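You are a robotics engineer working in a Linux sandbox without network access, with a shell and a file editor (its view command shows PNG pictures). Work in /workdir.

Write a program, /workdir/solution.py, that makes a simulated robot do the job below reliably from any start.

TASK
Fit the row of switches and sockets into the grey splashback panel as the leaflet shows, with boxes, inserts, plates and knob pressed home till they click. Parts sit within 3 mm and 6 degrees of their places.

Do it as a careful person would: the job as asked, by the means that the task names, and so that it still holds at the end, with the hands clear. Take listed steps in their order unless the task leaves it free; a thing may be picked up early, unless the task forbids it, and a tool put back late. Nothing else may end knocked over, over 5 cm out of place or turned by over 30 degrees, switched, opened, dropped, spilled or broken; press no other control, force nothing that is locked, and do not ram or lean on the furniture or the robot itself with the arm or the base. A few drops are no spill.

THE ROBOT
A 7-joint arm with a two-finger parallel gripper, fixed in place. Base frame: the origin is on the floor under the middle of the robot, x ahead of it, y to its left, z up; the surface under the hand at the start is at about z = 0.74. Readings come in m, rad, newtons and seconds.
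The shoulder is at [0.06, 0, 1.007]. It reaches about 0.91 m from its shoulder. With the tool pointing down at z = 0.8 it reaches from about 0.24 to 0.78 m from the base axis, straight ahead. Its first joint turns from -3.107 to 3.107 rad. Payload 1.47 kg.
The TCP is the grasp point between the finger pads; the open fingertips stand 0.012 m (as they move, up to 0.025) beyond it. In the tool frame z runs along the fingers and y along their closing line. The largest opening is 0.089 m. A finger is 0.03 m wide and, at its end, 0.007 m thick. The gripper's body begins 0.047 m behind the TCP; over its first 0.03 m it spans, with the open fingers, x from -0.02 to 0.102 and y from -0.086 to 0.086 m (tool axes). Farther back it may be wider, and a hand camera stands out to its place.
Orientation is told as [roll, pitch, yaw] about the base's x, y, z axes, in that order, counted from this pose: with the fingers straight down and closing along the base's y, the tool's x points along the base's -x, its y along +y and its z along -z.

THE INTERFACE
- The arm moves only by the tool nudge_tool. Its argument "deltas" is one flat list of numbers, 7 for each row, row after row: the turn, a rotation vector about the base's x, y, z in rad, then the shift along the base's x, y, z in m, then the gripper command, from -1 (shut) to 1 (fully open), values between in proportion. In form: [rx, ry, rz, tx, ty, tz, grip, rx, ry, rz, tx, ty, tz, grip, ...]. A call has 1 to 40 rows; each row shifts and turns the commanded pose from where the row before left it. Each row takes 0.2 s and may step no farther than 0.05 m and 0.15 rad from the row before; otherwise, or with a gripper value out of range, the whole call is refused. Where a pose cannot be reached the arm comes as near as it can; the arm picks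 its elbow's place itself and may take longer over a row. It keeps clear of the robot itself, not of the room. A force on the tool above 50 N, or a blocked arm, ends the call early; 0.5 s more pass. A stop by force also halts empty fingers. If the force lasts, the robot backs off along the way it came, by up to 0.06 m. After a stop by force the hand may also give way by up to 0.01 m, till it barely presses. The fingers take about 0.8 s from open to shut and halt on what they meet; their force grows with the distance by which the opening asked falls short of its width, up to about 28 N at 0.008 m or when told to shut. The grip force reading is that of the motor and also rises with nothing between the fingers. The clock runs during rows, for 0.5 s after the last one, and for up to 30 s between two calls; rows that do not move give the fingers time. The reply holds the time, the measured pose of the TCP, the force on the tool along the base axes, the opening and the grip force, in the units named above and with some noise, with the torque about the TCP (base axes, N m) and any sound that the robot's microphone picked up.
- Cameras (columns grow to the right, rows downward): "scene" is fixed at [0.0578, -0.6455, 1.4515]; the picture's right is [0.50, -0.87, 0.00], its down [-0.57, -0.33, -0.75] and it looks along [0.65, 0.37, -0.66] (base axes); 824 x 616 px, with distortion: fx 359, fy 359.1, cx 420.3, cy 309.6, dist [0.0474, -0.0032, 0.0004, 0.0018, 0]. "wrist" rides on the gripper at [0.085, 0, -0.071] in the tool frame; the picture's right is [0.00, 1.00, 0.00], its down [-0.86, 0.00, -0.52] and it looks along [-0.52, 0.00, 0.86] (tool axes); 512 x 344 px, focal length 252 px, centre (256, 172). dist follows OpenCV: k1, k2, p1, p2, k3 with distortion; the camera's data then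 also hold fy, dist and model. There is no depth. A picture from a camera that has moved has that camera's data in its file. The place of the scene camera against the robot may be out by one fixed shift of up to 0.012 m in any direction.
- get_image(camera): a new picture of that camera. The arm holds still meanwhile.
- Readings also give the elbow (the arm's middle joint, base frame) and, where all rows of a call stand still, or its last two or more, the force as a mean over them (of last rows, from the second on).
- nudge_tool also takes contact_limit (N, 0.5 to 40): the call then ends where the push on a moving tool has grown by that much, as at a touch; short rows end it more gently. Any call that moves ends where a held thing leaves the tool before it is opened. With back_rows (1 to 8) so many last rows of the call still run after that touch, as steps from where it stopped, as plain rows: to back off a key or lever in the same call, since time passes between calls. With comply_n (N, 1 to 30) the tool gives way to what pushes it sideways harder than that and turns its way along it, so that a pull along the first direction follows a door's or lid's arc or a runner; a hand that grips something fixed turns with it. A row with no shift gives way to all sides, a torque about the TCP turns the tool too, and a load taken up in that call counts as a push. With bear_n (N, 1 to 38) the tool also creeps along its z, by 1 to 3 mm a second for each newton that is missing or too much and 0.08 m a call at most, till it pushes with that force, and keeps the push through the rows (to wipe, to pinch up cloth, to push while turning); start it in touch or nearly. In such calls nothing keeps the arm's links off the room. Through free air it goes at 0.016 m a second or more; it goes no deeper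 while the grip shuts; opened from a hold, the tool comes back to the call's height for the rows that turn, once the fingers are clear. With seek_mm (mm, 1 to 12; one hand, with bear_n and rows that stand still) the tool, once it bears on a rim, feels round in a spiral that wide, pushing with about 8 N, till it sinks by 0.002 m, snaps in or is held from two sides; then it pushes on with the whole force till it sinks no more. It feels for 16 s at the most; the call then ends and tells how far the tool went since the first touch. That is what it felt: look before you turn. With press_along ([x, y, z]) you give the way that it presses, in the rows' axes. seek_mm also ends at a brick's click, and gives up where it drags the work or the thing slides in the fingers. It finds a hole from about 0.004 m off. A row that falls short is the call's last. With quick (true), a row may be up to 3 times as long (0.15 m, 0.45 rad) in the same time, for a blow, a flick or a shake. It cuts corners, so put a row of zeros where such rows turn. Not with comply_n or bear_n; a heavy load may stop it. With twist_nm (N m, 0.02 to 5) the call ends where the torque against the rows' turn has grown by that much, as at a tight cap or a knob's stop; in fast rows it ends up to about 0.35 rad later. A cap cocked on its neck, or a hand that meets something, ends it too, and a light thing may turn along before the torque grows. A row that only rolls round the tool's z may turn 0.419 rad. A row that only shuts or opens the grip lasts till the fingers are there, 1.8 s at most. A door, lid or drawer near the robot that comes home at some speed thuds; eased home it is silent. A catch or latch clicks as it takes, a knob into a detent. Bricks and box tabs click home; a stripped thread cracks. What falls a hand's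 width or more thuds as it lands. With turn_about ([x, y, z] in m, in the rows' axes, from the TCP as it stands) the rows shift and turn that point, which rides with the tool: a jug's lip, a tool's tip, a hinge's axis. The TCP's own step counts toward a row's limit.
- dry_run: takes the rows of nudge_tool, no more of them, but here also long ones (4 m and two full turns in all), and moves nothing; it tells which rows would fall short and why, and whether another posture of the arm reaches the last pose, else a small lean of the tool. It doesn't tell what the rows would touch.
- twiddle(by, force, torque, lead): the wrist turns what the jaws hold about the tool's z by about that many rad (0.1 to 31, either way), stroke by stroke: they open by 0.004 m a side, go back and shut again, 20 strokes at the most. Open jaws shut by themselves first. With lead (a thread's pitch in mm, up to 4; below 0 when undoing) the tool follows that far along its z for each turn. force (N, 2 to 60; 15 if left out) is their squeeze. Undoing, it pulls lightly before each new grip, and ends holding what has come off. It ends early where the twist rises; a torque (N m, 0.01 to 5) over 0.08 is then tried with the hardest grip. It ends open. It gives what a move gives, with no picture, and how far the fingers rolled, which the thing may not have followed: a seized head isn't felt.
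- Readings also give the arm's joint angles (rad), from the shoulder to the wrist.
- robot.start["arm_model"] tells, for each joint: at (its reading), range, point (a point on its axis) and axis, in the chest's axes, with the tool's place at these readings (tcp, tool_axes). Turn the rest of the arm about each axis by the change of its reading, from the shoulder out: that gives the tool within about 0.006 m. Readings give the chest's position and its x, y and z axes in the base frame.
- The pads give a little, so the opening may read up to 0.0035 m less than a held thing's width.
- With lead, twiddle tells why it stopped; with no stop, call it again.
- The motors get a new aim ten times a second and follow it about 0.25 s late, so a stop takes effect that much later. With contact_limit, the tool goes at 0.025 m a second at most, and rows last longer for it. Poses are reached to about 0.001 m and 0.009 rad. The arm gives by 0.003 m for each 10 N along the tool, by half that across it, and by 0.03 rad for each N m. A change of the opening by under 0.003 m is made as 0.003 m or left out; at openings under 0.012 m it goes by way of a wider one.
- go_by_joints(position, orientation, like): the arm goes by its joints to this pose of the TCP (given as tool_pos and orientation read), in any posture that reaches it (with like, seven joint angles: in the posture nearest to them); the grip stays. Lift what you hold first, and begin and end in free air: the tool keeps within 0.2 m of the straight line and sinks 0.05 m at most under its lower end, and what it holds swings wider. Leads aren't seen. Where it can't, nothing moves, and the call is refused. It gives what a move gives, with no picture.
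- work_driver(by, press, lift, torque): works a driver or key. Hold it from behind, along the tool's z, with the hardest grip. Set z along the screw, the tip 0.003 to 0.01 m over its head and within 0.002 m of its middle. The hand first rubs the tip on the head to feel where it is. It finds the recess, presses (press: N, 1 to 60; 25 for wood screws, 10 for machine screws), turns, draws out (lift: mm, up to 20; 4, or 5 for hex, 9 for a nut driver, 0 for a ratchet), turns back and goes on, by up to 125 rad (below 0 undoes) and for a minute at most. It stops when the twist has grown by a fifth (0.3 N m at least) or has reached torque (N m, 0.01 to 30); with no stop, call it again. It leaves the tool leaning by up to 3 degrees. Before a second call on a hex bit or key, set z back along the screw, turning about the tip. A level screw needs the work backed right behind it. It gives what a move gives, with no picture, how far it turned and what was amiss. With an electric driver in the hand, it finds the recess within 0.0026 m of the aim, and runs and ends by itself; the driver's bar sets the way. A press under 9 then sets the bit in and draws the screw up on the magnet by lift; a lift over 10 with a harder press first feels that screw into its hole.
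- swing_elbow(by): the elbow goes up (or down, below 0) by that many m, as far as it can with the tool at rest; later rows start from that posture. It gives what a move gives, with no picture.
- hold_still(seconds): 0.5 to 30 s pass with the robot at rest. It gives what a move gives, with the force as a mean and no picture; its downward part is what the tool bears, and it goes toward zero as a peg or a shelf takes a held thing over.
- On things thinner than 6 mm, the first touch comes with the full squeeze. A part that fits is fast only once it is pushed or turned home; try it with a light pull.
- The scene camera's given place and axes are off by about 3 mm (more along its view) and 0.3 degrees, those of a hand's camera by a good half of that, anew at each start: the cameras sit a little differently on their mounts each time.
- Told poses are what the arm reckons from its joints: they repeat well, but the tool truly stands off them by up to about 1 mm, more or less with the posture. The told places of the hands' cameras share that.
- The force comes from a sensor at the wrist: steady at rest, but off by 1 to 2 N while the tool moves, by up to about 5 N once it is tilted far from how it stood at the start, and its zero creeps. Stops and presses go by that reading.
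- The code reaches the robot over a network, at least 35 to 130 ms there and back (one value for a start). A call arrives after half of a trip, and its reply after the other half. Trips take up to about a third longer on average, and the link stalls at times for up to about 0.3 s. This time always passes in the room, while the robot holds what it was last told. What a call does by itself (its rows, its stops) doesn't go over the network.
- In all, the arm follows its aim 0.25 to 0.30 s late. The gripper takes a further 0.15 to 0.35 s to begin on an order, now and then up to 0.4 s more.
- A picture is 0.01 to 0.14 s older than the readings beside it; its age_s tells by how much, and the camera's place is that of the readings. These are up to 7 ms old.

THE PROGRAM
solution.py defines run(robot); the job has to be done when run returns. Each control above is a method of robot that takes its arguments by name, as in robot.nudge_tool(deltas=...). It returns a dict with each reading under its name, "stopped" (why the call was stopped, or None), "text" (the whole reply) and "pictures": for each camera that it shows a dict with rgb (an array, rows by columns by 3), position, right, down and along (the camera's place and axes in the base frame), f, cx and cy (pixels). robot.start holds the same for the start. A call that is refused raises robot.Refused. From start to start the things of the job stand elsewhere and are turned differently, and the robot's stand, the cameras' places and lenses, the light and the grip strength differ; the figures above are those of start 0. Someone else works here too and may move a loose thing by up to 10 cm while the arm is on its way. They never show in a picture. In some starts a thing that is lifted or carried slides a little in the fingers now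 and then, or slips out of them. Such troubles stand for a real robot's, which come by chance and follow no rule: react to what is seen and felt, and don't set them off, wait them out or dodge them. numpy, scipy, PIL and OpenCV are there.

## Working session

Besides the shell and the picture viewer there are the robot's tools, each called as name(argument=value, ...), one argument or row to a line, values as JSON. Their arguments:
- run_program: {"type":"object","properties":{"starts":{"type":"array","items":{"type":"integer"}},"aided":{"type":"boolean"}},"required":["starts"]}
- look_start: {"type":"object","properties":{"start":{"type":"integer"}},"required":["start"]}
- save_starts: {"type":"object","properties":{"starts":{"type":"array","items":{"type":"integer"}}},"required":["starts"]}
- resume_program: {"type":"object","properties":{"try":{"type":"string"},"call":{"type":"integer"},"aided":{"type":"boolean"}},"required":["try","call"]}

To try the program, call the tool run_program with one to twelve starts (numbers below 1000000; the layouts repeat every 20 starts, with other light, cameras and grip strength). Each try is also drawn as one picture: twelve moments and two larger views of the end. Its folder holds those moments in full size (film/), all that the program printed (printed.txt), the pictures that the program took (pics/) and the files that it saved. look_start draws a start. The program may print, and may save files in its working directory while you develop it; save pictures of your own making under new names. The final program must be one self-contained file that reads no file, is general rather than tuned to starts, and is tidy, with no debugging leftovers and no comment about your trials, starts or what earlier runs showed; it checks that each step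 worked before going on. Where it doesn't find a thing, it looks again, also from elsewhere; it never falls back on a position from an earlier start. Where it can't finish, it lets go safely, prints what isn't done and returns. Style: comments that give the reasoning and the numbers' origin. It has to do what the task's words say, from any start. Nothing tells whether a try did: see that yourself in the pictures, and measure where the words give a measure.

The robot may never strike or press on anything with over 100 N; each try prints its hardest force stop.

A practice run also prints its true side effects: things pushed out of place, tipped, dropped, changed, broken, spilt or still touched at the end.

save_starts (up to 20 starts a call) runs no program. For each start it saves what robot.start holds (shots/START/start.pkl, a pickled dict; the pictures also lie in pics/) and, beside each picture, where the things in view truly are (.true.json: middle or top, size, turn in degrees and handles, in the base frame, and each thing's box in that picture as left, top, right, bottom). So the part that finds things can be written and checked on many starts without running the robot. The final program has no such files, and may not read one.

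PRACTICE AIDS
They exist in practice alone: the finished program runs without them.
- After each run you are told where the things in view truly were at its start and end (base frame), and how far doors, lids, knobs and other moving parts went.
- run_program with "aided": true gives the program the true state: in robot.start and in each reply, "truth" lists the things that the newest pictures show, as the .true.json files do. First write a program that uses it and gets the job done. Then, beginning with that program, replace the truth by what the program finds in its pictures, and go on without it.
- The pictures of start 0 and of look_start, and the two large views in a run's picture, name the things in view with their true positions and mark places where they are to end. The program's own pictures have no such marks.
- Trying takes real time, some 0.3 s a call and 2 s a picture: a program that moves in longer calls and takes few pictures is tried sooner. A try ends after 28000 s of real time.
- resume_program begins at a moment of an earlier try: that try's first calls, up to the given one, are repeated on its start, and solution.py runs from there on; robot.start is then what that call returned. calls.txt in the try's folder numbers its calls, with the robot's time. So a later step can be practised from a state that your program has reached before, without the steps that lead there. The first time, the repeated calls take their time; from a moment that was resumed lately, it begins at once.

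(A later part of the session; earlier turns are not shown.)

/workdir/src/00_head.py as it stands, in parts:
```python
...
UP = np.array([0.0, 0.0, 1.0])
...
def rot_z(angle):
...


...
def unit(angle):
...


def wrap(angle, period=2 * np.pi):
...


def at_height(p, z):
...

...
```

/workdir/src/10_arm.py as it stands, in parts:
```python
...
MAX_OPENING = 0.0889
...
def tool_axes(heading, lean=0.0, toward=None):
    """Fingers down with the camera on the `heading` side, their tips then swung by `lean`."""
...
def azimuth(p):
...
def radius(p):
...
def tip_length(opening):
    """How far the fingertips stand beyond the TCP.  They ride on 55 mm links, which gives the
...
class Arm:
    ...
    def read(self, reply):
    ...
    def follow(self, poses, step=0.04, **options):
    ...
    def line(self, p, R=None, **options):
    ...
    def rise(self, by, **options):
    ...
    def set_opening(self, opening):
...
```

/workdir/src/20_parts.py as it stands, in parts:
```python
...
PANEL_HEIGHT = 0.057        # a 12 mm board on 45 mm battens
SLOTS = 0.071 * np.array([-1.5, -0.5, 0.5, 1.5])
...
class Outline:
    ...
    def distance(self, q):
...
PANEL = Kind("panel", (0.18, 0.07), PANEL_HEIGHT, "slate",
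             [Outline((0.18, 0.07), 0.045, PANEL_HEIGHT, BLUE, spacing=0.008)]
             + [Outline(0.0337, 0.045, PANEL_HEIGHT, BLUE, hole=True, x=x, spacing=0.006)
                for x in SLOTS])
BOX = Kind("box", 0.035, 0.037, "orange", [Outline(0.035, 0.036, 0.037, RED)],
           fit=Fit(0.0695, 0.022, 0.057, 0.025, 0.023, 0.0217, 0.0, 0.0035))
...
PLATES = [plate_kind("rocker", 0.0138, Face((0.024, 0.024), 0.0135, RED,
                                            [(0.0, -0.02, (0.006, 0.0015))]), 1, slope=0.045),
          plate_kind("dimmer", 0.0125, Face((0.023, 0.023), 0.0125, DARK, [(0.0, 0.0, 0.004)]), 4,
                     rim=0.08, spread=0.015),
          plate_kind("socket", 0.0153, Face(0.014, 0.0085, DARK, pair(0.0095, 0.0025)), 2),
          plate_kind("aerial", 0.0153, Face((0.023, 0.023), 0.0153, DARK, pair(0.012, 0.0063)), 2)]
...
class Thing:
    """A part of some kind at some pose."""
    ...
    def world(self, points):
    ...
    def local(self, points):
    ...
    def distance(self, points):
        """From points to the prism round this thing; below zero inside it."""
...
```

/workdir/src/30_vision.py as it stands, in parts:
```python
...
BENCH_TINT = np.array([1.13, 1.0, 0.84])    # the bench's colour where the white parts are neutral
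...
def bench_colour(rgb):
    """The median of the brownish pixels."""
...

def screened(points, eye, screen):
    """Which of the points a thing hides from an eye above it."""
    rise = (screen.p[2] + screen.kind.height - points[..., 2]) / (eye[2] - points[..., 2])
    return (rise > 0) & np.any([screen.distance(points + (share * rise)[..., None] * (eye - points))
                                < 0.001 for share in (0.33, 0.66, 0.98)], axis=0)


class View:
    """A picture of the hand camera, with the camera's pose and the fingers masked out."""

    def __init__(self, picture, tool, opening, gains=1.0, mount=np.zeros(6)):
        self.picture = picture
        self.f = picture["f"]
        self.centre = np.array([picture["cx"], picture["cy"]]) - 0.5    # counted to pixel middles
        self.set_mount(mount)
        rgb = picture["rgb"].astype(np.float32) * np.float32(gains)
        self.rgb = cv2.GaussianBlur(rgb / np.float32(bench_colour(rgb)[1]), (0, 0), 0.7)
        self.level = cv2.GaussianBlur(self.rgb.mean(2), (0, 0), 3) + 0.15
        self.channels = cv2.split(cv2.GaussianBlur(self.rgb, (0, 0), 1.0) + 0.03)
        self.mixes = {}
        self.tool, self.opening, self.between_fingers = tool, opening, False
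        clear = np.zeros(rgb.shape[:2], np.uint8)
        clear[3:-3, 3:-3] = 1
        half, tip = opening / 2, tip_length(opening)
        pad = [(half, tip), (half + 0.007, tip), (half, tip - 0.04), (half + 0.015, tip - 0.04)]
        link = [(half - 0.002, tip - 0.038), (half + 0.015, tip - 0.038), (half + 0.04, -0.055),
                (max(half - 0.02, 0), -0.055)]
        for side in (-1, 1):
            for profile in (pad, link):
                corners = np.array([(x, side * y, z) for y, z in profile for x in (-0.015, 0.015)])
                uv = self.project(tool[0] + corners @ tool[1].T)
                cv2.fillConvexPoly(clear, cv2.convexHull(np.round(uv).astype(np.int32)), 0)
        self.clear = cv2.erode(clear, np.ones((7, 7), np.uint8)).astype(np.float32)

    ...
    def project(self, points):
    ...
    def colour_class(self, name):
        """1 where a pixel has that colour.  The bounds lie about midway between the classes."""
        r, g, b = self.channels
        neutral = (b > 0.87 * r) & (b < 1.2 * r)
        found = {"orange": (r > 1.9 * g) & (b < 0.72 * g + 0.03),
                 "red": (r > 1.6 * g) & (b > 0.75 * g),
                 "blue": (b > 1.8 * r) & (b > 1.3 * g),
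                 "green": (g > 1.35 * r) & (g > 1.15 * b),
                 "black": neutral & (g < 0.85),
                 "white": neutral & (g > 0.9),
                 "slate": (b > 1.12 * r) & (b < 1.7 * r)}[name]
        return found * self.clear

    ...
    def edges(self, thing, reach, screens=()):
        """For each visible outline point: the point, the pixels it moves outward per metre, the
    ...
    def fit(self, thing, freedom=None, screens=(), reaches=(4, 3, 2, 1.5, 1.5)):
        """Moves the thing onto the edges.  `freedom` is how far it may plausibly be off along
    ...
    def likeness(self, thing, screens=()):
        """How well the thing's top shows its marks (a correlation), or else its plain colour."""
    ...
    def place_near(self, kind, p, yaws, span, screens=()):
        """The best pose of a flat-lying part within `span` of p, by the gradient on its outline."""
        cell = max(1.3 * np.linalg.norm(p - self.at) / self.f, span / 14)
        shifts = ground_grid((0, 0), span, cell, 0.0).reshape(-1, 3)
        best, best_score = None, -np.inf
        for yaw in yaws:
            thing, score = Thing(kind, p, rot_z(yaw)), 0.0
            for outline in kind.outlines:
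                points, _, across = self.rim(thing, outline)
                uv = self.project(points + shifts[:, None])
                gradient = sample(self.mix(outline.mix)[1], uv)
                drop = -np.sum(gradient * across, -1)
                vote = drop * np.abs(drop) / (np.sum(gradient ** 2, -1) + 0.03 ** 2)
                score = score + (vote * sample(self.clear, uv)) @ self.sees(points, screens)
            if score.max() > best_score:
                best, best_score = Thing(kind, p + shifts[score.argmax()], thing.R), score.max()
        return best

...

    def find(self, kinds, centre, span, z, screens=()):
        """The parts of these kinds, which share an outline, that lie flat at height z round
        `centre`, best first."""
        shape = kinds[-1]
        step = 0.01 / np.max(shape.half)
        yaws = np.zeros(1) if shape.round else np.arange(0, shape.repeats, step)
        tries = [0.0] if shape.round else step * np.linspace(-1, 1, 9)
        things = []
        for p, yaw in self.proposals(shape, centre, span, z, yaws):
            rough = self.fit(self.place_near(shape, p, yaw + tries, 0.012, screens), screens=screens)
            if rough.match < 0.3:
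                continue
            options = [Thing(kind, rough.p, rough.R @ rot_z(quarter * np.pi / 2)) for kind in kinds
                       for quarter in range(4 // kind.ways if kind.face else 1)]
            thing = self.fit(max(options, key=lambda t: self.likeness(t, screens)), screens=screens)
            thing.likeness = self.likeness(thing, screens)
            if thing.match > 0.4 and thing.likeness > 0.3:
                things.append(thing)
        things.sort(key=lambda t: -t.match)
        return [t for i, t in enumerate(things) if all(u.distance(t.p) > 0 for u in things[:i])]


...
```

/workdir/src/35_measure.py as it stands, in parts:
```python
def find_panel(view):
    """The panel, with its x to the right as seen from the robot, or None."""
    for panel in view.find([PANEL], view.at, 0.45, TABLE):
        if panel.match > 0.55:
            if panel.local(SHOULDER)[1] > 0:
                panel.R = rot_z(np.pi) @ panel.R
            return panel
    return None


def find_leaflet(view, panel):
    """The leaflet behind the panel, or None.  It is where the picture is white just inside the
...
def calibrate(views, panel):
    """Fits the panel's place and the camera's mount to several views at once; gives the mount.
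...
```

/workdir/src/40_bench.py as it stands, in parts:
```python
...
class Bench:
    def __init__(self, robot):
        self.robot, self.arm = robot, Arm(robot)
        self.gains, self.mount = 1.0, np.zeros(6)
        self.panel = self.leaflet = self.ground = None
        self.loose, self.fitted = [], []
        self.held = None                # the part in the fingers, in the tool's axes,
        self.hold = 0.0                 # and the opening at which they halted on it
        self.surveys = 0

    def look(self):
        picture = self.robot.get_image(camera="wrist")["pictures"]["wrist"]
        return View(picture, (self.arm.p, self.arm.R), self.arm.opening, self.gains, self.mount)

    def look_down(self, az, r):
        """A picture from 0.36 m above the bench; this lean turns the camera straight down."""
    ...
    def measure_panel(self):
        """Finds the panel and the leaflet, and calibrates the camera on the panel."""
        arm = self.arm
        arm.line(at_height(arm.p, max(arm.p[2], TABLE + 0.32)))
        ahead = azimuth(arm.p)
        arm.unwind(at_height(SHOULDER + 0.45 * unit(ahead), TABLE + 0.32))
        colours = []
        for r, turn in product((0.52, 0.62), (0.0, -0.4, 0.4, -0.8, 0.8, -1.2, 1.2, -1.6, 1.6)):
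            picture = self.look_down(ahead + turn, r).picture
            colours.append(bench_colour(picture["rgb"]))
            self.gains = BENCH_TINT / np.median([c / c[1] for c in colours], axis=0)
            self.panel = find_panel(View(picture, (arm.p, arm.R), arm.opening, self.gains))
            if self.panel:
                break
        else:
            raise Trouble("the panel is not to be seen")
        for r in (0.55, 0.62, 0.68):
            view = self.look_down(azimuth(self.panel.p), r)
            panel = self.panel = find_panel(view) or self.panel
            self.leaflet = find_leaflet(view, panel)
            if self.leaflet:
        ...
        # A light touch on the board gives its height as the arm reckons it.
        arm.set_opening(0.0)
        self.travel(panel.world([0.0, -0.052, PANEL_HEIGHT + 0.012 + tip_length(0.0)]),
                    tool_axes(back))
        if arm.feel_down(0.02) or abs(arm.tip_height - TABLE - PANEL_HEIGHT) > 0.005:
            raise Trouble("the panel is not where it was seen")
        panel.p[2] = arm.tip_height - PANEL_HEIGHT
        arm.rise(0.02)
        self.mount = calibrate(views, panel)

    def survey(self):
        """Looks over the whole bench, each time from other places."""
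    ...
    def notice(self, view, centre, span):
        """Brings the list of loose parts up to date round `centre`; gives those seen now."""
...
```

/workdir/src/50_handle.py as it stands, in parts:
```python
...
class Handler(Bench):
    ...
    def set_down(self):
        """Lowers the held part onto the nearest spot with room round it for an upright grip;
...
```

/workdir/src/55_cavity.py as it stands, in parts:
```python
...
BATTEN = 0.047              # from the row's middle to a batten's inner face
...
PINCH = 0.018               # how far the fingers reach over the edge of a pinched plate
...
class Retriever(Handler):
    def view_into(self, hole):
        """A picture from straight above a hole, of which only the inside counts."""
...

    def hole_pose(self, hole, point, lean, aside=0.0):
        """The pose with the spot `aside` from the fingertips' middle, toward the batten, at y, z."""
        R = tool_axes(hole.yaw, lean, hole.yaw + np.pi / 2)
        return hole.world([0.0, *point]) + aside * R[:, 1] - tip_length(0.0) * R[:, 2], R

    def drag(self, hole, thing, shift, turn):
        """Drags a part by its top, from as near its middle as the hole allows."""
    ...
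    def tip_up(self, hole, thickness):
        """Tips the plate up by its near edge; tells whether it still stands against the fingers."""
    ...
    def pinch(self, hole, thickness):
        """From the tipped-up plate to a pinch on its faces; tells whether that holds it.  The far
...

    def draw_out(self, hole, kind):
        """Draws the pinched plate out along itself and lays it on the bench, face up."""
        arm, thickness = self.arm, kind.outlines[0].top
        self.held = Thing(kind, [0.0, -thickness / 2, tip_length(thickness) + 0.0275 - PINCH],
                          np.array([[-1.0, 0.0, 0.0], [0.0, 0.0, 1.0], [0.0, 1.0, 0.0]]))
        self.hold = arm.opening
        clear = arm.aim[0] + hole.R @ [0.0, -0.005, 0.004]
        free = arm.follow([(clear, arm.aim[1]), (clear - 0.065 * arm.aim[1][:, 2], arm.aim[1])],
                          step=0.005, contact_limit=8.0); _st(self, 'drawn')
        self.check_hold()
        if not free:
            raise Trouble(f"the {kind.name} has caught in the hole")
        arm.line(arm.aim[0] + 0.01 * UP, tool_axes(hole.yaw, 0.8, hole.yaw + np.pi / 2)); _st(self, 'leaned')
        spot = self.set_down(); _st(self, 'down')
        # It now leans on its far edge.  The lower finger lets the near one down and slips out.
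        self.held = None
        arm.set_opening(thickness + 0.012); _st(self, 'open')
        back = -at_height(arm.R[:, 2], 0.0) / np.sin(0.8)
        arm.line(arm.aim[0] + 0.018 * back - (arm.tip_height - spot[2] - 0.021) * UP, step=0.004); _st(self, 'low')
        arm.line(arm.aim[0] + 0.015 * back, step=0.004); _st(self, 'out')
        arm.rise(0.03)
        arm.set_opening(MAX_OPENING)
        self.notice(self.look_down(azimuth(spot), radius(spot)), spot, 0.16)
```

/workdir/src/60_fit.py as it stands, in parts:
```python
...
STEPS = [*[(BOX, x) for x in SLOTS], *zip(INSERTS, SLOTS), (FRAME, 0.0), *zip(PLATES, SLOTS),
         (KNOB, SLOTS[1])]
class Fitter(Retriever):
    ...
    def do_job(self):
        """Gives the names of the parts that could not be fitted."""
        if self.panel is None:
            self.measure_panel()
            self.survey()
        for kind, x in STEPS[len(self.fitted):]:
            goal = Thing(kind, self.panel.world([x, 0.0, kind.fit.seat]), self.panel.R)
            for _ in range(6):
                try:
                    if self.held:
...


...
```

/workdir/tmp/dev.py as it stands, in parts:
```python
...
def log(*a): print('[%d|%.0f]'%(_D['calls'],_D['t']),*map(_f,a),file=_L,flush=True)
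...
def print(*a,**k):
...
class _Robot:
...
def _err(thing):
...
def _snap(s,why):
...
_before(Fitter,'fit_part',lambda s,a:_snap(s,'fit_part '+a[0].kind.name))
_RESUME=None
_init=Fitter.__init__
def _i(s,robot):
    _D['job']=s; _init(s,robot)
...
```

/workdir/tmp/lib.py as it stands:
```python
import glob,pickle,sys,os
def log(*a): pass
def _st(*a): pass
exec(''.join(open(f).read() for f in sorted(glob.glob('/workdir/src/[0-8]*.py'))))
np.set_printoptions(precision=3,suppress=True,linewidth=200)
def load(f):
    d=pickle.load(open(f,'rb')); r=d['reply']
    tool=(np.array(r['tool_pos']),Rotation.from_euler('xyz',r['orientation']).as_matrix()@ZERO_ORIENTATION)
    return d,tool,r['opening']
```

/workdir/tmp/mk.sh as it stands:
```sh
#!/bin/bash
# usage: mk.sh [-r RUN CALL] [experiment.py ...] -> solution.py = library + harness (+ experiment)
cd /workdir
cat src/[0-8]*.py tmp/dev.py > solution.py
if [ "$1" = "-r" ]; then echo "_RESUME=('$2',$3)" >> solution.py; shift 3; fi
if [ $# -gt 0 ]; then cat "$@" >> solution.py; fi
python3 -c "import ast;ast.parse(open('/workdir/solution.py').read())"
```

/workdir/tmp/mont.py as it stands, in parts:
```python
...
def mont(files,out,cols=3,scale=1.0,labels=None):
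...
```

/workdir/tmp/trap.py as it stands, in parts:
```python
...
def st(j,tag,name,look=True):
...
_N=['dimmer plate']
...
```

```bash
cd /workdir && python3 - <<'E'
p='src/30_vision.py'; s=open(p).read()
s=s.replace('"slate": (b > 1.12 * r)','"slate": (b > 1.03 * r)').replace("neutral = (b > 0.87 * r)","neutral = (b > 0.84 * r)")
s=s.replace('''def screened(points''','''def white_balance(pictures):
    """The gains that give the bench in these pictures its true tint."""
    colours = np.array([bench_colour(picture["rgb"]) for picture in pictures])
    return BENCH_TINT / np.median(colours / colours[:, 1:2], axis=0)


def screened(points''')
open(p,'w').write(s)
p='src/40_bench.py'; s=open(p).read()
s=s.replace('''    def look(self):
        picture = self.robot.get_image(camera="wrist")["pictures"]["wrist"]
        return View(picture, (self.arm.p, self.arm.R), self.arm.opening, self.gains, self.mount)
''','''    def look(self):
        picture = self.robot.get_image(camera="wrist")["pictures"]["wrist"]
        gains = white_balance([picture]) if self.gains is None else self.gains
        return View(picture, (self.arm.p, self.arm.R), self.arm.opening, gains, self.mount)
''')
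s=s.replace("self.gains, self.mount = 1.0, np.zeros(6)","self.gains, self.mount = None, np.zeros(6)")
s=s.replace('''        colours = []
        for r, turn in product((0.52, 0.62), (0.0, -0.4, 0.4, -0.8, 0.8, -1.2, 1.2, -1.6, 1.6)):
            picture = self.look_down(ahead + turn, r).picture
            colours.append(bench_colour(picture["rgb"]))
            self.gains = BENCH_TINT / np.median([c / c[1] for c in colours], axis=0)
            self.panel = find_panel(View(picture, (arm.p, arm.R), arm.opening, self.gains))
''','''        for r, turn in product((0.5, 0.6, 0.42), (0.0, -0.4, 0.4, -0.8, 0.8, -1.2, 1.2, -1.6, 1.6)):
            self.panel = find_panel(self.look_down(ahead + turn, r))
''')
s=s.replace('''        self.mount = calibrate(views, panel)
''','''        self.mount = calibrate(views, panel)
        self.gains = white_balance([view.picture for view in views])
''')
open(p,'w').write(s)
p='src/30_vision.py'; s=open(p).read()
s=s.replace("opening, gains=1.0, mount=np.zeros(6)):","opening, gains, mount):")
open(p,'w').write(s)
E
cat > tmp/q10.py <<'E'
exec(open('/workdir/tmp/lib.py').read())
from multiprocessing import Pool
cv2.setNumThreads(1)
def one(a):
    run,pert=a
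    mp=[load(f) for f in sorted(glob.glob(run+'/d_*_measure_panel.pkl'))]
    sv=[load(f) for f in sorted(glob.glob(run+'/d_*_survey.pkl'))[:10]]
    g=white_balance([x[0]['pic'] for x in mp[-5:]])*[1+pert,1,1-pert]
    b=Bench.__new__(Bench); b.loose=[]; b.fitted=[]; b.panel=Thing(PANEL,*sv[0][0]['panel'])
    d,tool,o=mp[-6]; v=View(d['pic'],tool,o,white_balance([d['pic']])*[1+pert,1,1-pert],np.zeros(6)); pn=find_panel(v); b.leaflet=find_leaflet(v,b.panel)
    T={}
    for d,tool,o in sv:
        v=View(d['pic'],tool,o,g,d['mount']); b.notice(v,v.at,0.36)
        for t in d['truth'] or []: T[t['name'],tuple(np.round(t['centre'],2))]=t
    miss=[]
    for t in T.values():
        if t['name']=='leaflet' or b.panel.distance(np.array(t['centre']))<0: continue
        m=[l for l in b.loose if np.linalg.norm((l.p-t['centre'])[:2])<0.008 and all(w in t['name'] for w in l.kind.name.split())]
        if not m and any(t['name'].endswith(k) for k in('box','insert','plate','frame','knob')): miss.append(t['name'])
    return run,pert,pn and round(pn.match,2),b.leaflet is not None,len(b.loose),miss,round(min(l.score for l in b.loose),2)
if __name__=='__main__':
    runs={}
    for r in sorted(glob.glob('runs/*')):
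        if len(glob.glob(r+'/d_*_survey.pkl'))>=10 and len(glob.glob(r+'/d_*_measure_panel.pkl'))>=7: runs[r.split('start')[1]]=r
    with Pool(os.cpu_count()) as p:
        for x in p.imap(one,[(r,k) for r in runs.values() for k in(-0.025,0,0.025)]): print(*x,flush=True)
E
nproc; time python3 tmp/q10.py
```

```text
2
runs/021_start116 -0.025 0.78 True 23 [] 0.23
runs/021_start116 0 0.74 True 20 [] 0.26
runs/021_start116 0.025 0.73 True 18 [] 0.25
runs/021_start104 -0.025 0.75 True 21 ['cover frame'] 0.24
runs/021_start104 0 0.76 True 24 ['cover frame'] 0.24
runs/021_start104 0.025 0.82 True 18 ['cover frame'] 0.28
runs/031_start121 -0.025 0.86 True 20 [] 0.23
runs/031_start121 0 0.81 True 20 [] 0.23
runs/031_start121 0.025 0.72 True 16 [] 0.23
runs/031_start122 -0.025 0.9 True 24 [] 0.26
runs/031_start122 0 0.93 True 21 [] 0.26
runs/031_start122 0.025 0.94 True 19 [] 0.32
runs/031_start123 -0.025 0.85 True 30 [] 0.21
runs/031_start123 0 0.81 True 22 [] 0.22
runs/031_start123 0.025 0.79 True 19 [] 0.22
runs/024_start124 -0.025 0.7 True 25 [] 0.23
runs/024_start124 0 0.77 True 19 [] 0.25
runs/024_start124 0.025 0.84 True 17 [] 0.22
runs/024_start125 -0.025 0.92 True 20 [] 0.15
runs/024_start125 0 0.94 True 17 [] 0.26
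runs/024_start125 0.025 0.88 True 15 [] 0.25
runs/031_start126 -0.025 0.82 True 25 [] 0.27
runs/031_start126 0 0.86 True 20 [] 0.23
runs/031_start126 0.025 0.85 True 17 [] 0.25
runs/038_start142 -0.025 0.82 True 25 [] 0.17
runs/038_start142 0 0.85 True 22 [] 0.22
runs/038_start142 0.025 0.87 True 16 [] 0.22
runs/038_start144 -0.025 0.85 True 21 [] 0.23
runs/038_start144 0 0.91 True 18 [] 0.37
runs/038_start144 0.025 0.91 True 17 [] 0.22
runs/038_start145 -0.025 0.79 True 18 [] 0.24
runs/038_start145 0 0.78 True 17 [] 0.24
runs/038_start145 0.025 0.79 True 14 [] 0.6
runs/038_start146 -0.025 0.69 True 22 [] 0.2
runs/038_start146 0 0.69 True 16 [] 0.26
runs/038_start146 0.025 0.68 True 16 [] 0.38
runs/038_start147 -0.025 0.63 True 22 [] 0.18
runs/038_start147 0 0.62 True 20 [] 0.15
runs/038_start147 0.025 0.62 True 17 [] 0.23
runs/038_start148 -0.025 0.94 True 22 [] 0.24
runs/038_start148 0 0.94 True 19 [] 0.19
runs/038_start148 0.025 0.94 True 17 [] 0.23
runs/038_start149 -0.025 0.65 True 26 [] 0.23
runs/038_start149 0 0.71 True 22 [] 0.16
runs/038_start149 0.025 0.73 True 20 [] 0.21
runs/038_start152 -0.025 0.87 True 24 [] 0.24
runs/038_start152 0 0.92 True 19 [] 0.26
runs/038_start152 0.025 0.95 True 19 [] 0.23
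runs/038_start155 -0.025 0.79 True 21 [] 0.15
runs/038_start155 0 0.79 True 19 [] 0.26
runs/038_start155 0.025 0.79 True 16 [] 0.37
runs/038_start156 -0.025 0.89 True 25 [] 0.23
runs/038_start156 0 0.9 True 22 [] 0.23
runs/038_start156 0.025 0.83 True 19 [] 0.36
runs/038_start157 -0.025 0.86 True 23 [] 0.25
runs/038_start157 0 0.88 True 19 [] 0.28
runs/038_start157 0.025 0.92 True 17 [] 0.24
runs/038_start159 -0.025 0.83 True 22 [] 0.24
runs/038_start159 0 0.84 True 20 [] 0.22
runs/038_start159 0.025 0.86 True 16 [] 0.26
runs/040_start131 -0.025 0.66 True 23 [] 0.17
runs/040_start131 0 0.67 True 18 [] 0.37
runs/040_start131 0.025 0.75 True 17 [] 0.37
real	8m18.313s
user	16m16.734s
sys	0m1.145s
```

```bash
cd /workdir && sed -i 's/        if panel.match > 0.55:/        if panel.match > 0.5:/' src/30_vision.py && cat > tmp/q11.py <<'E'
exec(open('/workdir/tmp/lib.py').read())
sys.path.insert(0,'/workdir/tmp'); from mont import mont
ims=[];lab=[]
for run in sorted(glob.glob('runs/060*')):
    for f in sorted(glob.glob(run+'/d_*view_into.pkl')):
        d,tool,o=load(f); ims.append(np.ascontiguousarray(d['pic']['rgb'][50:230,166:346,::-1])); lab.append(run[-3:])
mont(ims,'/workdir/tmp/m.png',8,0.95,lab)
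E
python3 tmp/q11.py
```

```text
(no output)
```

View /workdir/tmp/m.png

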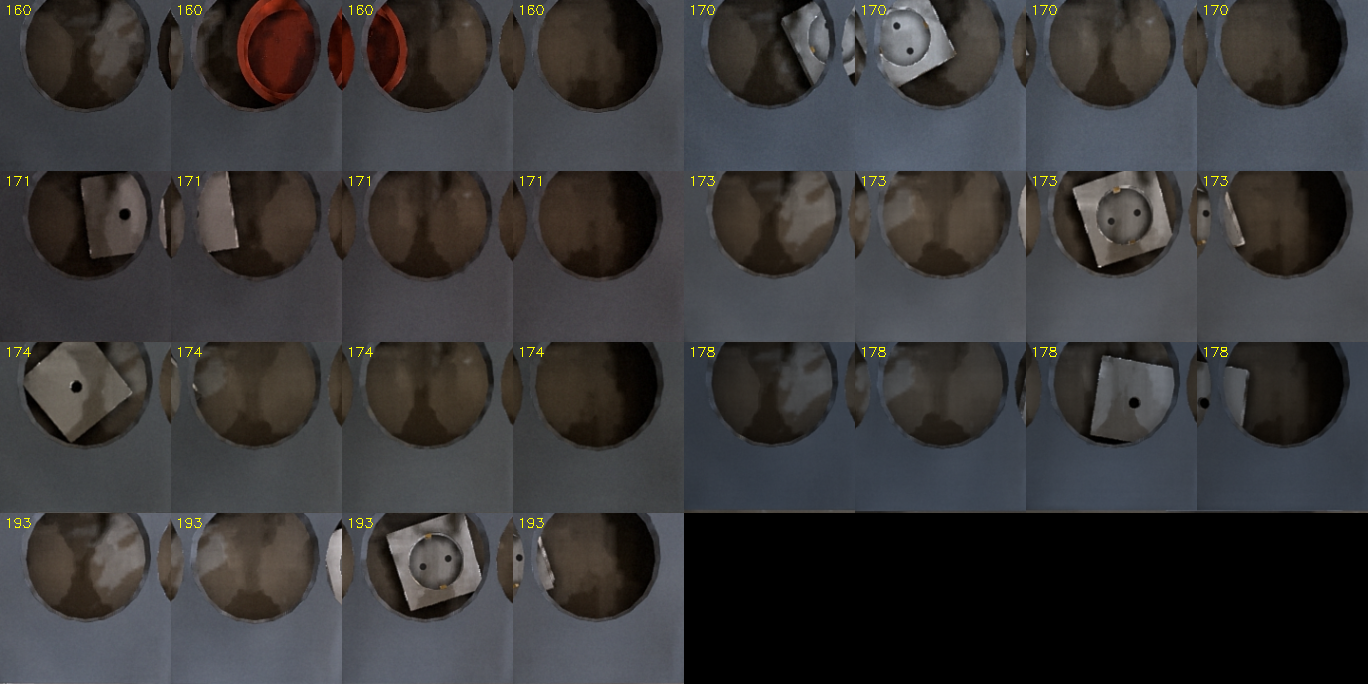

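```bash
cd /workdir && python3 - <<'E'
p='src/30_vision.py'; s=open(p).read()
s=s.replace("cell = max(1.3 * np.linalg.norm(p - self.at) / self.f, span / 14)","cell = max(1.3 * np.linalg.norm(p - self.at) / self.f, 0.001)")
old=s[s.index("            options = [Thing(kind, rough.p, rough.R @ rot_z(quarter"):s.index("            if thing.match > 0.4 and thing.likeness > 0.3:")]
s=s.replace(old,"            thing = self.identify(rough, kinds, screens)\n")
s=s.replace('''    def find(self, kinds, centre''','''    def identify(self, rough, kinds, screens=()):
        """Which of these kinds, and which way round, a fitted outline is."""
        options = [Thing(kind, rough.p, rough.R @ rot_z(quarter * np.pi / 2)) for kind in kinds
                   for quarter in range(4 // kind.ways if kind.face else 1)]
        thing = self.fit(max(options, key=lambda t: self.likeness(t, screens)), screens=screens)
        thing.likeness = self.likeness(thing, screens)
        return thing

    def find(self, kinds, centre''')
open(p,'w').write(s)
E
cat > tmp/q12.py <<'E'
exec(open('/workdir/tmp/lib.py').read())
import time
for run in sorted(glob.glob('runs/060*')):
    for x,f in zip(SLOTS,sorted(glob.glob(run+'/d_*view_into.pkl'))):
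        d,tool,o=load(f); P=Thing(PANEL,*d['panel']); hole=Thing(PANEL,P.world([x,0,0]),P.R)
        view=View(d['pic'],tool,o,d['gains'],d['mount']); t0=time.time()
        for z in (0.045, PANEL_HEIGHT):
            rim = hole.world([at_height(0.0322 * unit(a), z) for a in np.arange(0, 2 * np.pi, 0.1)])
            view.clear *= cv2.fillConvexPoly(np.zeros_like(view.clear), np.round(view.project(rim)).astype(np.int32), 1.0)
        out=[]
        for kinds in (PLATES,[BOX]):
            yaws=[0.0] if kinds[0].round else np.arange(0,np.pi/2,0.06)
            t=view.identify(view.fit(view.place_near(kinds[-1],hole.p,yaws,0.038)),kinds)
            T=[k for k in d['truth'] if P.distance(np.array(k['centre']))<-0.02 and k['name'].split()[-1]==t.kind.name.split()[-1]]
            out.append('%-13s m %.2f vis %.2f like %.2f at %s'%(t.kind.name,t.match,t.visible,t.likeness,np.round(hole.local(t.p)[:2]*1e3))+(' err %s %.1f'%(np.round((t.p-T[0]['centre'])[:2]*1e3,1),np.degrees(wrap(t.yaw-np.radians(T[0]['yaw']),np.pi/2))) if T and t.match>.3 else ''))
        print(run[-3:],' | '.join(out),'%.1fs'%(time.time()-t0))
E
python3 tmp/q12.py
```

```text
160 rocker plate  m 0.38 vis 0.40 like 0.10 at [36.  5.] | box           m 0.00 vis 0.20 like 0.00 at [ 38. -38.] 0.6s
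160 socket plate  m 0.45 vis 0.85 like 0.26 at [10.  2.] | box           m 0.09 vis 0.20 like 1.00 at [ 37. -42.] 0.6s
160 rocker plate  m 0.38 vis 0.87 like 0.39 at [7. 6.] | box           m 0.06 vis 0.22 like 0.00 at [ 37. -38.] 0.6s
160 socket plate  m 0.47 vis 0.62 like 0.09 at [-14.   9.] | box           m 0.03 vis 0.20 like 0.00 at [ 38. -37.] 0.6s
170 rocker plate  m 0.54 vis 0.33 like 0.15 at [45.  9.] err [0.3 1.3] -0.4 | box           m 0.09 vis 0.20 like 0.00 at [  3. -54.] 0.6s
170 socket plate  m 0.77 vis 0.46 like 0.78 at [-25.   9.] err [0.8 0.8] -0.2 | box           m 0.03 vis 0.39 like 0.00 at [ -3. -19.] 0.6s
170 rocker plate  m 0.19 vis 0.42 like 0.19 at [-35.   4.] | box           m 0.03 vis 0.41 like 0.00 at [12. -8.] 0.6s
170 rocker plate  m 0.50 vis 0.62 like -0.01 at [-15.   8.] err [ 107.3 -108.1] -12.9 | box           m 0.03 vis 0.33 like 0.00 at [ 20. -25.] 0.6s
171 dimmer plate  m 0.87 vis 0.52 like 0.68 at [26.  6.] err [-1.   0.4] 0.3 | box           m 0.03 vis 0.20 like 0.00 at [ 35. -41.] 0.6s
171 socket plate  m 0.35 vis 0.44 like 0.20 at [31. -3.] err [ -9.9 -75.2] -32.0 | box           m 0.06 vis 0.41 like 0.00 at [13. -4.] 0.6s
171 rocker plate  m 0.32 vis 0.42 like 0.25 at [-36.   5.] err [ -2.1 -79. ] -19.6 | box           m 0.00 vis 0.22 like 0.00 at [ 37. -38.] 0.6s
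171 rocker plate  m 0.45 vis 0.63 like -0.01 at [-15.   3.] err [  -3.4 -171.7] 4.3 | box           m 0.03 vis 0.20 like 0.00 at [ 39. -38.] 0.6s
173 rocker plate  m 0.32 vis 0.42 like 0.22 at [34.  7.] err [  4.3 113.2] -33.5 | box           m 0.03 vis 0.43 like 0.00 at [-8. -5.] 0.6s
173 socket plate  m 0.34 vis 0.90 like 0.51 at [2. 8.] err [ 5.3 74. ] -33.4 | box           m 0.00 vis 0.44 like 0.00 at [-8. -3.] 0.6s
173 socket plate  m 1.00 vis 0.90 like 0.67 at [7. 2.] err [-0.8 -1.3] -0.2 | box           m 0.03 vis 0.39 like 0.00 at [ -9. -17.] 0.6s
173 aerial plate  m 0.45 vis 0.60 like 0.09 at [-16.   8.] err [  4.7 -50.1] -7.4 | box           m 0.09 vis 0.39 like 0.00 at [  3. -18.] 0.6s
174 dimmer plate  m 1.00 vis 0.96 like 0.58 at [-6.  2.] err [ 0.8 -1. ] -0.0 | box           m 0.03 vis 0.41 like 0.00 at [ 9. -6.] 0.6s
174 socket plate  m 0.29 vis 0.92 like 0.34 at [-4. -1.] | box           m 0.03 vis 0.41 like 0.00 at [16. -4.] 0.6s
174 socket plate  m 0.35 vis 0.40 like 0.30 at [-38.  -2.] err [ 75.6 -81.9] -32.6 | box           m 0.00 vis 0.39 like 0.00 at [-0. -3.] 0.6s
174 rocker plate  m 0.52 vis 0.63 like 0.06 at [-14.   7.] err [ 148.5 -142.1] -24.0 | box           m 0.06 vis 0.35 like 0.00 at [ 20. -18.] 0.6s
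178 rocker plate  m 0.35 vis 0.40 like 0.18 at [35.  8.] err [ 16.6 122. ] -7.9 | box           m 0.03 vis 0.41 like 0.00 at [15. -4.] 0.6s
178 socket plate  m 0.22 vis 0.46 like 0.28 at [29. -5.] | box           m 0.00 vis 0.37 like 0.00 at [-20. -12.] 0.6s
178 dimmer plate  m 0.96 vis 0.58 like 0.75 at [15. -8.] err [0.8 0.2] 0.3 | box           m 0.00 vis 0.41 like 0.00 at [ 4. -2.] 0.6s
178 socket plate  m 0.36 vis 0.63 like 0.25 at [-13.   6.] err [ 15.4 -42.9] 23.6 | box           m 0.00 vis 0.20 like 0.00 at [ 40. -38.] 0.6s
193 rocker plate  m 0.32 vis 0.42 like 0.04 at [32. -6.] err [ -8.6 117.6] 41.6 | box           m 0.00 vis 0.37 like 0.00 at [-1.  3.] 0.6s
193 socket plate  m 0.38 vis 0.75 like 0.10 at [11.  7.] err [ 4.3 67.5] -28.4 | box           m 0.00 vis 0.19 like 0.00 at [ 37. -41.] 0.6s
193 socket plate  m 1.00 vis 0.87 like 0.76 at [7. 2.] err [-1.1  0.2] -0.5 | box           m 0.06 vis 0.39 like 0.00 at [ 11. -17.] 0.6s
193 socket plate  m 0.50 vis 0.62 like 0.13 at [-13.   8.] err [  4.4 -50.5] -11.1 | box           m 0.06 vis 0.33 like 0.00 at [ 30. -14.] 0.6s
```

```bash
cd /workdir && python3 - <<'E'
p='src/55_cavity.py'; s=open(p).read()
s=s.replace('''    def hole_pose(self, hole''','''    def plate_under(self, hole):
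        """The plate that lies under a hole, or None.  The rim hides much of it, so it counts as
        there if nearly all of its outline that does show lies on edges."""
        view = self.view_into(hole)
        rough = view.fit(view.place_near(PLATES[-1], hole.p, np.arange(0, np.pi / 2, 0.06), 0.038))
        plate = view.identify(rough, PLATES)
        log('  under', plate.kind.name, plate.match, plate.visible, plate.likeness, hole.local(plate.p) * 1e3, _err(plate) if plate.match > 0.5 else '')
        return plate if plate.match > 0.75 * np.clip(plate.visible / 0.6, 0.6, 1.0) else None

    def hole_pose(self, hole''')
s=s.rstrip('\n')+'''

    def back_out(self):
        """Lets the plate fall back and takes the fingers out of the hole."""
        arm = self.arm
        self.held, arm.aim = None, (arm.p, arm.R)
        if arm.opening > 0.003:
            arm.set_opening(arm.opening + 0.005)
        arm.line(arm.p - 0.03 * arm.R[:, 2], step=0.006)
        arm.set_opening(0.0)
        arm.rise(0.04)

    def retrieve(self, hole):
        """Brings out any plate that lies under this hole."""
        for _ in range(30):
            plate = self.plate_under(hole)
            if plate is None:
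                return
            hole = min(self.holes(), key=lambda other: np.linalg.norm(other.p - plate.p))
            (x, y, _), askew = hole.local(plate.p), wrap(plate.yaw - hole.yaw, np.pi / 2)
            thickness = plate.kind.outlines[0].top
            self.arm.set_opening(0.0)
            if abs(x) > 0.003 or abs(askew) > 0.07 or y < BATTEN - 0.0275 - 0.003:
                # It is lined up first, and only then pushed against the batten, with some to spare.
                lined_up = abs(x) < 0.005 and abs(askew) < 0.1
                self.drag(hole, plate, np.array([-1.15 * x, (0.023 if lined_up else 0.012) - y]), -askew)
                continue
            _snap(self, 'tip_up')
            if self.tip_up(hole, thickness) and self.pinch(hole, thickness):
                log('ATTEMPT pinched')
                if self.draw_out(hole, plate.kind):
                    self.lay_flat()
                    continue
            log('ATTEMPT failed')
            self.back_out()

    def holes(self):
        return [Thing(PANEL, self.panel.world([x, 0.0, 0.0]), self.panel.R) for x in SLOTS]
'''
a=s.index('    def draw_out('); b=s.index('    def back_out(')
s=s[:a]+'''    def draw_out(self, hole, kind):
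        """Draws the pinched plate out along itself; tells whether it came."""
        arm, thickness = self.arm, kind.outlines[0].top
        clear = arm.aim[0] + hole.R @ [0.0, -0.005, 0.004]
        free = arm.follow([(clear, arm.aim[1]), (clear - 0.065 * arm.aim[1][:, 2], arm.aim[1])],
                          step=0.005, contact_limit=8.0); _st(self, 'drawn')
        if not free or abs(arm.opening - thickness) > 0.004:
            return False
        self.held = Thing(kind, [0.0, -thickness / 2, tip_length(thickness) + 0.0275 - PINCH],
                          np.array([[-1.0, 0.0, 0.0], [0.0, 0.0, 1.0], [0.0, 1.0, 0.0]]))
        self.hold = arm.opening
        return True

    def lay_flat(self):
        """Stands the pinched plate on its far edge, with the hand leaning as far as is safe; the
        lower finger then lets the near edge down and slips out from under it."""
        arm, lean = self.arm, 0.8
        heading = np.arctan2(arm.R[1, 0], arm.R[0, 0])
        arm.line(arm.aim[0] + 0.01 * UP, tool_axes(heading, lean, heading + np.pi / 2))
        spot, self.held = self.set_down(), None; _st(self, 'down')
        arm.set_opening(self.hold + 0.012)
        back = -at_height(arm.R[:, 2], 0.0) / np.sin(lean)
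        low = arm.aim[0] + 0.018 * back - (arm.tip_height - spot[2] - 0.021) * UP
        arm.follow([(low, arm.aim[1]), (low + 0.015 * back, arm.aim[1])], step=0.004); _st(self, 'out')
        arm.rise(0.03)
        arm.set_opening(MAX_OPENING)
        self.notice(self.look_down(azimuth(spot), radius(spot)), spot, 0.16)

'''+s[b:]
open(p,'w').write(s)
p='src/60_fit.py'; s=open(p).read()
s=s.replace('''            self.survey()
        for kind, x in STEPS''','''            self.survey()
            for hole in self.holes():   # the boxes will shut them for good
                self.retrieve(hole)
        for kind, x in STEPS''')
open(p,'w').write(s)
p='tmp/dev.py'; s=open(p).read()
s=s.replace("_RESUME=None\n","_RESUME=None\ndef _st(*a): pass\n")
open(p,'w').write(s)
E
cat > tmp/e24.py <<'E'
def _st(j,tag):
    if tag in('closed','drawn','out','opened','released'): return st(j,tag,_N[0],tag in('closed','out'))
def run(robot):
    j=Fitter(_Robot(robot)); arm=j.arm
    if j.panel is None: j.measure_panel(); j.survey()
    P=j.panel
    _N[0]=[t['name'] for t in robot.start['truth']+_D['truth'] if 'plate' in t['name'] and P.distance(np.array(t['centre']))<-0.02][0]
    for h in j.holes(): j.retrieve(h)
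    log('RESULT',[(t.kind.name,P.local(t.p)*1e3,t.score) for t in j.loose if t.kind.name==_N[0]])
E
tmp/mk.sh tmp/trap.py tmp/e24.py
```

```text
(no output)
```

run_program(
  starts=[190,193,194,198],
  aided=true,
)

```text
start 190: the program ran to its end; ended at 510 s after 285 calls; force stops 0; side effects: none; picture: runs/061_start190/film.png
truly, at the start (base frame, m): cover frame middle [0.431, 0.12, 0.746], turned -48.0 degrees; flush box middle [0.335, 0.426, 0.758], turned 164.0 degrees; flush box middle [0.2, 0.41, 0.758], turned -132.0 degrees; flush box middle [0.247, 0.309, 0.758], turned -175.0 degrees; flush box middle [0.19, 0.554, 0.758], turned -70.0 degrees; red light switch insert middle [0.709, 0.039, 0.758], turned -123.0 degrees; blue dimmer insert middle [0.582, -0.05, 0.766], turned -78.0 degrees; black socket insert middle [0.864, -0.128, 0.758], turned -138.0 degrees; green aerial insert middle [0.738, -0.161, 0.758], turned 67.0 degrees; rocker plate middle [0.857, -0.012, 0.748], turned 124.0 degrees; dimmer plate middle [0.522, 0.398, 0.746], turned -120.0 degrees; socket plate middle [0.45, 0.295, 0.748], turned 73.0 degrees; aerial plate middle [0.412, 0.583, 0.748], turned 158.0 degrees; dimmer knob middle [0.79, -0.047, 0.747], turned -175.0 degrees
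truly, at the end (base frame, m): cover frame middle [0.431, 0.12, 0.746], turned -48.0 degrees; flush box middle [0.335, 0.426, 0.758], turned 164.0 degrees; flush box middle [0.2, 0.41, 0.758], turned -132.0 degrees; flush box middle [0.247, 0.309, 0.758], turned -175.0 degrees; flush box middle [0.19, 0.554, 0.758], turned -70.0 degrees; red light switch insert middle [0.709, 0.039, 0.758], turned -123.0 degrees; blue dimmer insert middle [0.582, -0.05, 0.766], turned -78.0 degrees; black socket insert middle [0.864, -0.128, 0.758], turned -138.0 degrees; rocker plate middle [0.857, -0.012, 0.748], turned 124.0 degrees; dimmer plate middle [0.522, 0.398, 0.746], turned -120.0 degrees; socket plate middle [0.304, 0.549, 0.748], turned 78.0 degrees; aerial plate middle [0.412, 0.583, 0.748], turned 158.0 degrees; dimmer knob middle [0.79, -0.047, 0.747], turned -175.0 degrees; leaflet middle [0.745, 0.425, 0.873], turned -50.0 degrees

start 193: the program ran to its end; ended at 449 s after 235 calls; force stops 5, the hardest at 143 N; side effects: none; picture: runs/061_start193/film.png
truly, at the start (base frame, m): cover frame middle [0.383, -0.13, 0.746], turned -97.0 degrees; flush box middle [0.632, -0.026, 0.758], turned -3.0 degrees; flush box middle [0.364, 0.11, 0.758], turned -17.0 degrees; flush box middle [0.507, 0.099, 0.758], turned -102.0 degrees; flush box middle [0.498, 0.195, 0.758], turned 4.0 degrees; red light switch insert middle [0.474, -0.429, 0.758], turned -3.0 degrees; blue dimmer insert middle [0.622, -0.433, 0.766], turned 14.0 degrees; black socket insert middle [0.364, -0.49, 0.758], turned -94.0 degrees; green aerial insert middle [0.362, -0.668, 0.758], turned -25.0 degrees; rocker plate middle [0.458, -0.621, 0.748], turned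 -84.0 degrees; dimmer plate middle [0.627, -0.202, 0.746], turned -6.0 degrees; socket plate middle [0.52, -0.212, 0.748], turned 108.0 degrees; aerial plate middle [0.443, 0.315, 0.748], turned -38.0 degrees; dimmer knob middle [0.671, -0.531, 0.747], turned -117.0 degrees
truly, at the end (base frame, m): cover frame middle [0.383, -0.13, 0.746], turned -97.0 degrees; flush box middle [0.364, 0.11, 0.758], turned -17.0 degrees; flush box middle [0.507, 0.099, 0.758], turned -102.0 degrees; red light switch insert middle [0.474, -0.429, 0.758], turned -3.0 degrees; blue dimmer insert middle [0.622, -0.433, 0.766], turned 14.0 degrees; black socket insert middle [0.364, -0.49, 0.758], turned -94.0 degrees; green aerial insert middle [0.362, -0.668, 0.758], turned -25.0 degrees; rocker plate middle [0.458, -0.621, 0.748], turned -84.0 degrees; dimmer plate middle [0.627, -0.202, 0.746], turned -6.0 degrees; socket plate middle [0.529, -0.16, 0.748], turned 79.0 degrees; aerial plate middle [0.443, 0.315, 0.748], turned -38.0 degrees; dimmer knob middle [0.671, -0.531, 0.747], turned -117.0 degrees; leaflet middle [0.815, -0.093, 0.873], turned -93.0 degrees

start 194: the program crashed; ended at 107 s after 57 calls; force stops 0; side effects: row dimmer face is still touched; picture: runs/061_start194/film.png
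truly, at the start (base frame, m): cover frame middle [0.277, 0.251, 0.746], turned -54.0 degrees; flush box middle [0.251, 0.587, 0.758], turned -109.0 degrees; flush box middle [-0.019, 0.53, 0.758], turned -14.0 degrees; flush box middle [0.163, 0.451, 0.758], turned 97.0 degrees; flush box middle [0.106, 0.575, 0.758], turned 137.0 degrees; red light switch insert middle [0.771, 0.26, 0.758], turned -91.0 degrees; blue dimmer insert middle [0.648, 0.14, 0.766], turned -39.0 degrees; black socket insert middle [0.711, -0.113, 0.758], turned -1.0 degrees; green aerial insert middle [0.464, 0.099, 0.758], turned 122.0 degrees; rocker plate middle [0.451, 0.464, 0.748], turned -82.0 degrees; dimmer plate middle [0.302, 0.433, 0.746], turned 174.0 degrees; socket plate middle [0.644, 0.296, 0.748], turned -136.0 degrees; aerial plate middle [0.126, 0.703, 0.748], turned -29.0 degrees; dimmer knob middle [0.543, 0.034, 0.747], turned -169.0 degrees
truly, at the end (base frame, m): cover frame middle [0.277, 0.251, 0.746], turned -54.0 degrees; flush box middle [0.251, 0.587, 0.758], turned -109.0 degrees; flush box middle [-0.019, 0.53, 0.758], turned -14.0 degrees; flush box middle [0.163, 0.451, 0.758], turned 97.0 degrees; flush box middle [0.106, 0.575, 0.758], turned 137.0 degrees; red light switch insert middle [0.771, 0.26, 0.758], turned -91.0 degrees; blue dimmer insert middle [0.648, 0.14, 0.766], turned -39.0 degrees; black socket insert middle [0.711, -0.113, 0.758], turned -1.0 degrees; green aerial insert middle [0.464, 0.099, 0.758], turned 122.0 degrees; rocker plate middle [0.451, 0.464, 0.748], turned -82.0 degrees; socket plate middle [0.644, 0.296, 0.748], turned -136.0 degrees; aerial plate middle [0.126, 0.703, 0.748], turned -29.0 degrees; dimmer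 knob middle [0.543, 0.034, 0.747], turned -169.0 degrees; leaflet middle [0.607, 0.585, 0.873], turned -36.0 degrees
Traceback (most recent call last):
  File "solution.py", line 1640, in run
    for h in j.holes(): j.retrieve(h)
                        ~~~~~~~~~~^^^
  File "solution.py", line 1275, in retrieve
    self.drag(hole, plate, np.array([-1.15 * x, (0.023 if lined_up else 0.012) - y]), -askew)
    ~~~~~~~~~^^^^^^^^^^^^^^^^^^^^^^^^^^^^^^^^^^^^^^^^^^^^^^^^^^^^^^^^^^^^^^^^^^^^^^^^^^^^^^^^
  File "solution.py", line 1168, in drag
    arm.bear([np.zeros(6)] * 2 + [np.r_[turn * UP, hole.R[:, :2] @ shift] / n] * n, 4.0)
    ~~~~~~~~^^^^^^^^^^^^^^^^^^^^^^^^^^^^^^^^^^^^^^^^^^^^^^^^^^^^^^^^^^^^^^^^^^^^^^^^^^^^
  File "solution.py", line 217, in bear
    done = self.send(rows, bear_n=float(force), press_along=[float(x) for x in along])
  File "solution.py", line 162, in send
    self.read(self.robot.nudge_tool(deltas=deltas, **options))
              ~~~~~~~~~~~~~~~~~~~~~^^^^^^^^^^^^^^^^^^^^^^^^^^
  File "solution.py", line 1498, in g
    r=f(**k); _D['calls']+=1; _D['t']=r.get('t',_D['t'])
Refused: row 3 steps farther than a row can; nothing moved

start 198: the program ran to its end; ended at 172 s after 97 calls; force stops 0; side effects: none; picture: runs/061_start198/film.png
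truly, at the start (base frame, m): cover frame middle [0.468, -0.005, 0.746], turned 91.0 degrees; flush box middle [0.611, 0.307, 0.758], turned 40.0 degrees; flush box middle [0.471, 0.479, 0.758], turned -177.0 degrees; flush box middle [0.753, 0.243, 0.758], turned -81.0 degrees; flush box middle [0.441, 0.212, 0.758], turned -179.0 degrees; red light switch insert middle [0.693, -0.438, 0.758], turned 43.0 degrees; blue dimmer insert middle [0.522, -0.419, 0.766], turned 86.0 degrees; black socket insert middle [0.662, -0.554, 0.758], turned 150.0 degrees; green aerial insert middle [0.498, -0.307, 0.758], turned -38.0 degrees; rocker plate middle [0.505, -0.555, 0.748], turned -118.0 degrees; dimmer plate middle [0.609, -0.07, 0.746], turned -10.0 degrees; socket plate middle [0.714, -0.244, 0.748], turned 140.0 degrees; aerial plate middle [0.719, -0.049, 0.748], turned 1.0 degrees; dimmer knob middle [0.467, -0.201, 0.747], turned 101.0 degrees
truly, at the end (base frame, m): cover frame middle [0.468, -0.005, 0.746], turned 91.0 degrees; flush box middle [0.471, 0.479, 0.758], turned -177.0 degrees; flush box middle [0.753, 0.243, 0.758], turned -81.0 degrees; flush box middle [0.441, 0.212, 0.758], turned -179.0 degrees; red light switch insert middle [0.693, -0.438, 0.758], turned 43.0 degrees; blue dimmer insert middle [0.522, -0.419, 0.766], turned 86.0 degrees; black socket insert middle [0.662, -0.554, 0.758], turned 150.0 degrees; green aerial insert middle [0.498, -0.307, 0.758], turned -38.0 degrees; rocker plate middle [0.505, -0.555, 0.748], turned -118.0 degrees; dimmer plate middle [0.644, -0.315, 0.746], turned -22.0 degrees; socket plate middle [0.714, -0.244, 0.748], turned 140.0 degrees; aerial plate middle [0.719, -0.049, 0.748], turned 1.0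 degrees; dimmer knob middle [0.467, -0.201, 0.747], turned 101.0 degrees; leaflet middle [0.889, -0.074, 0.873], turned -92.0 degrees
```

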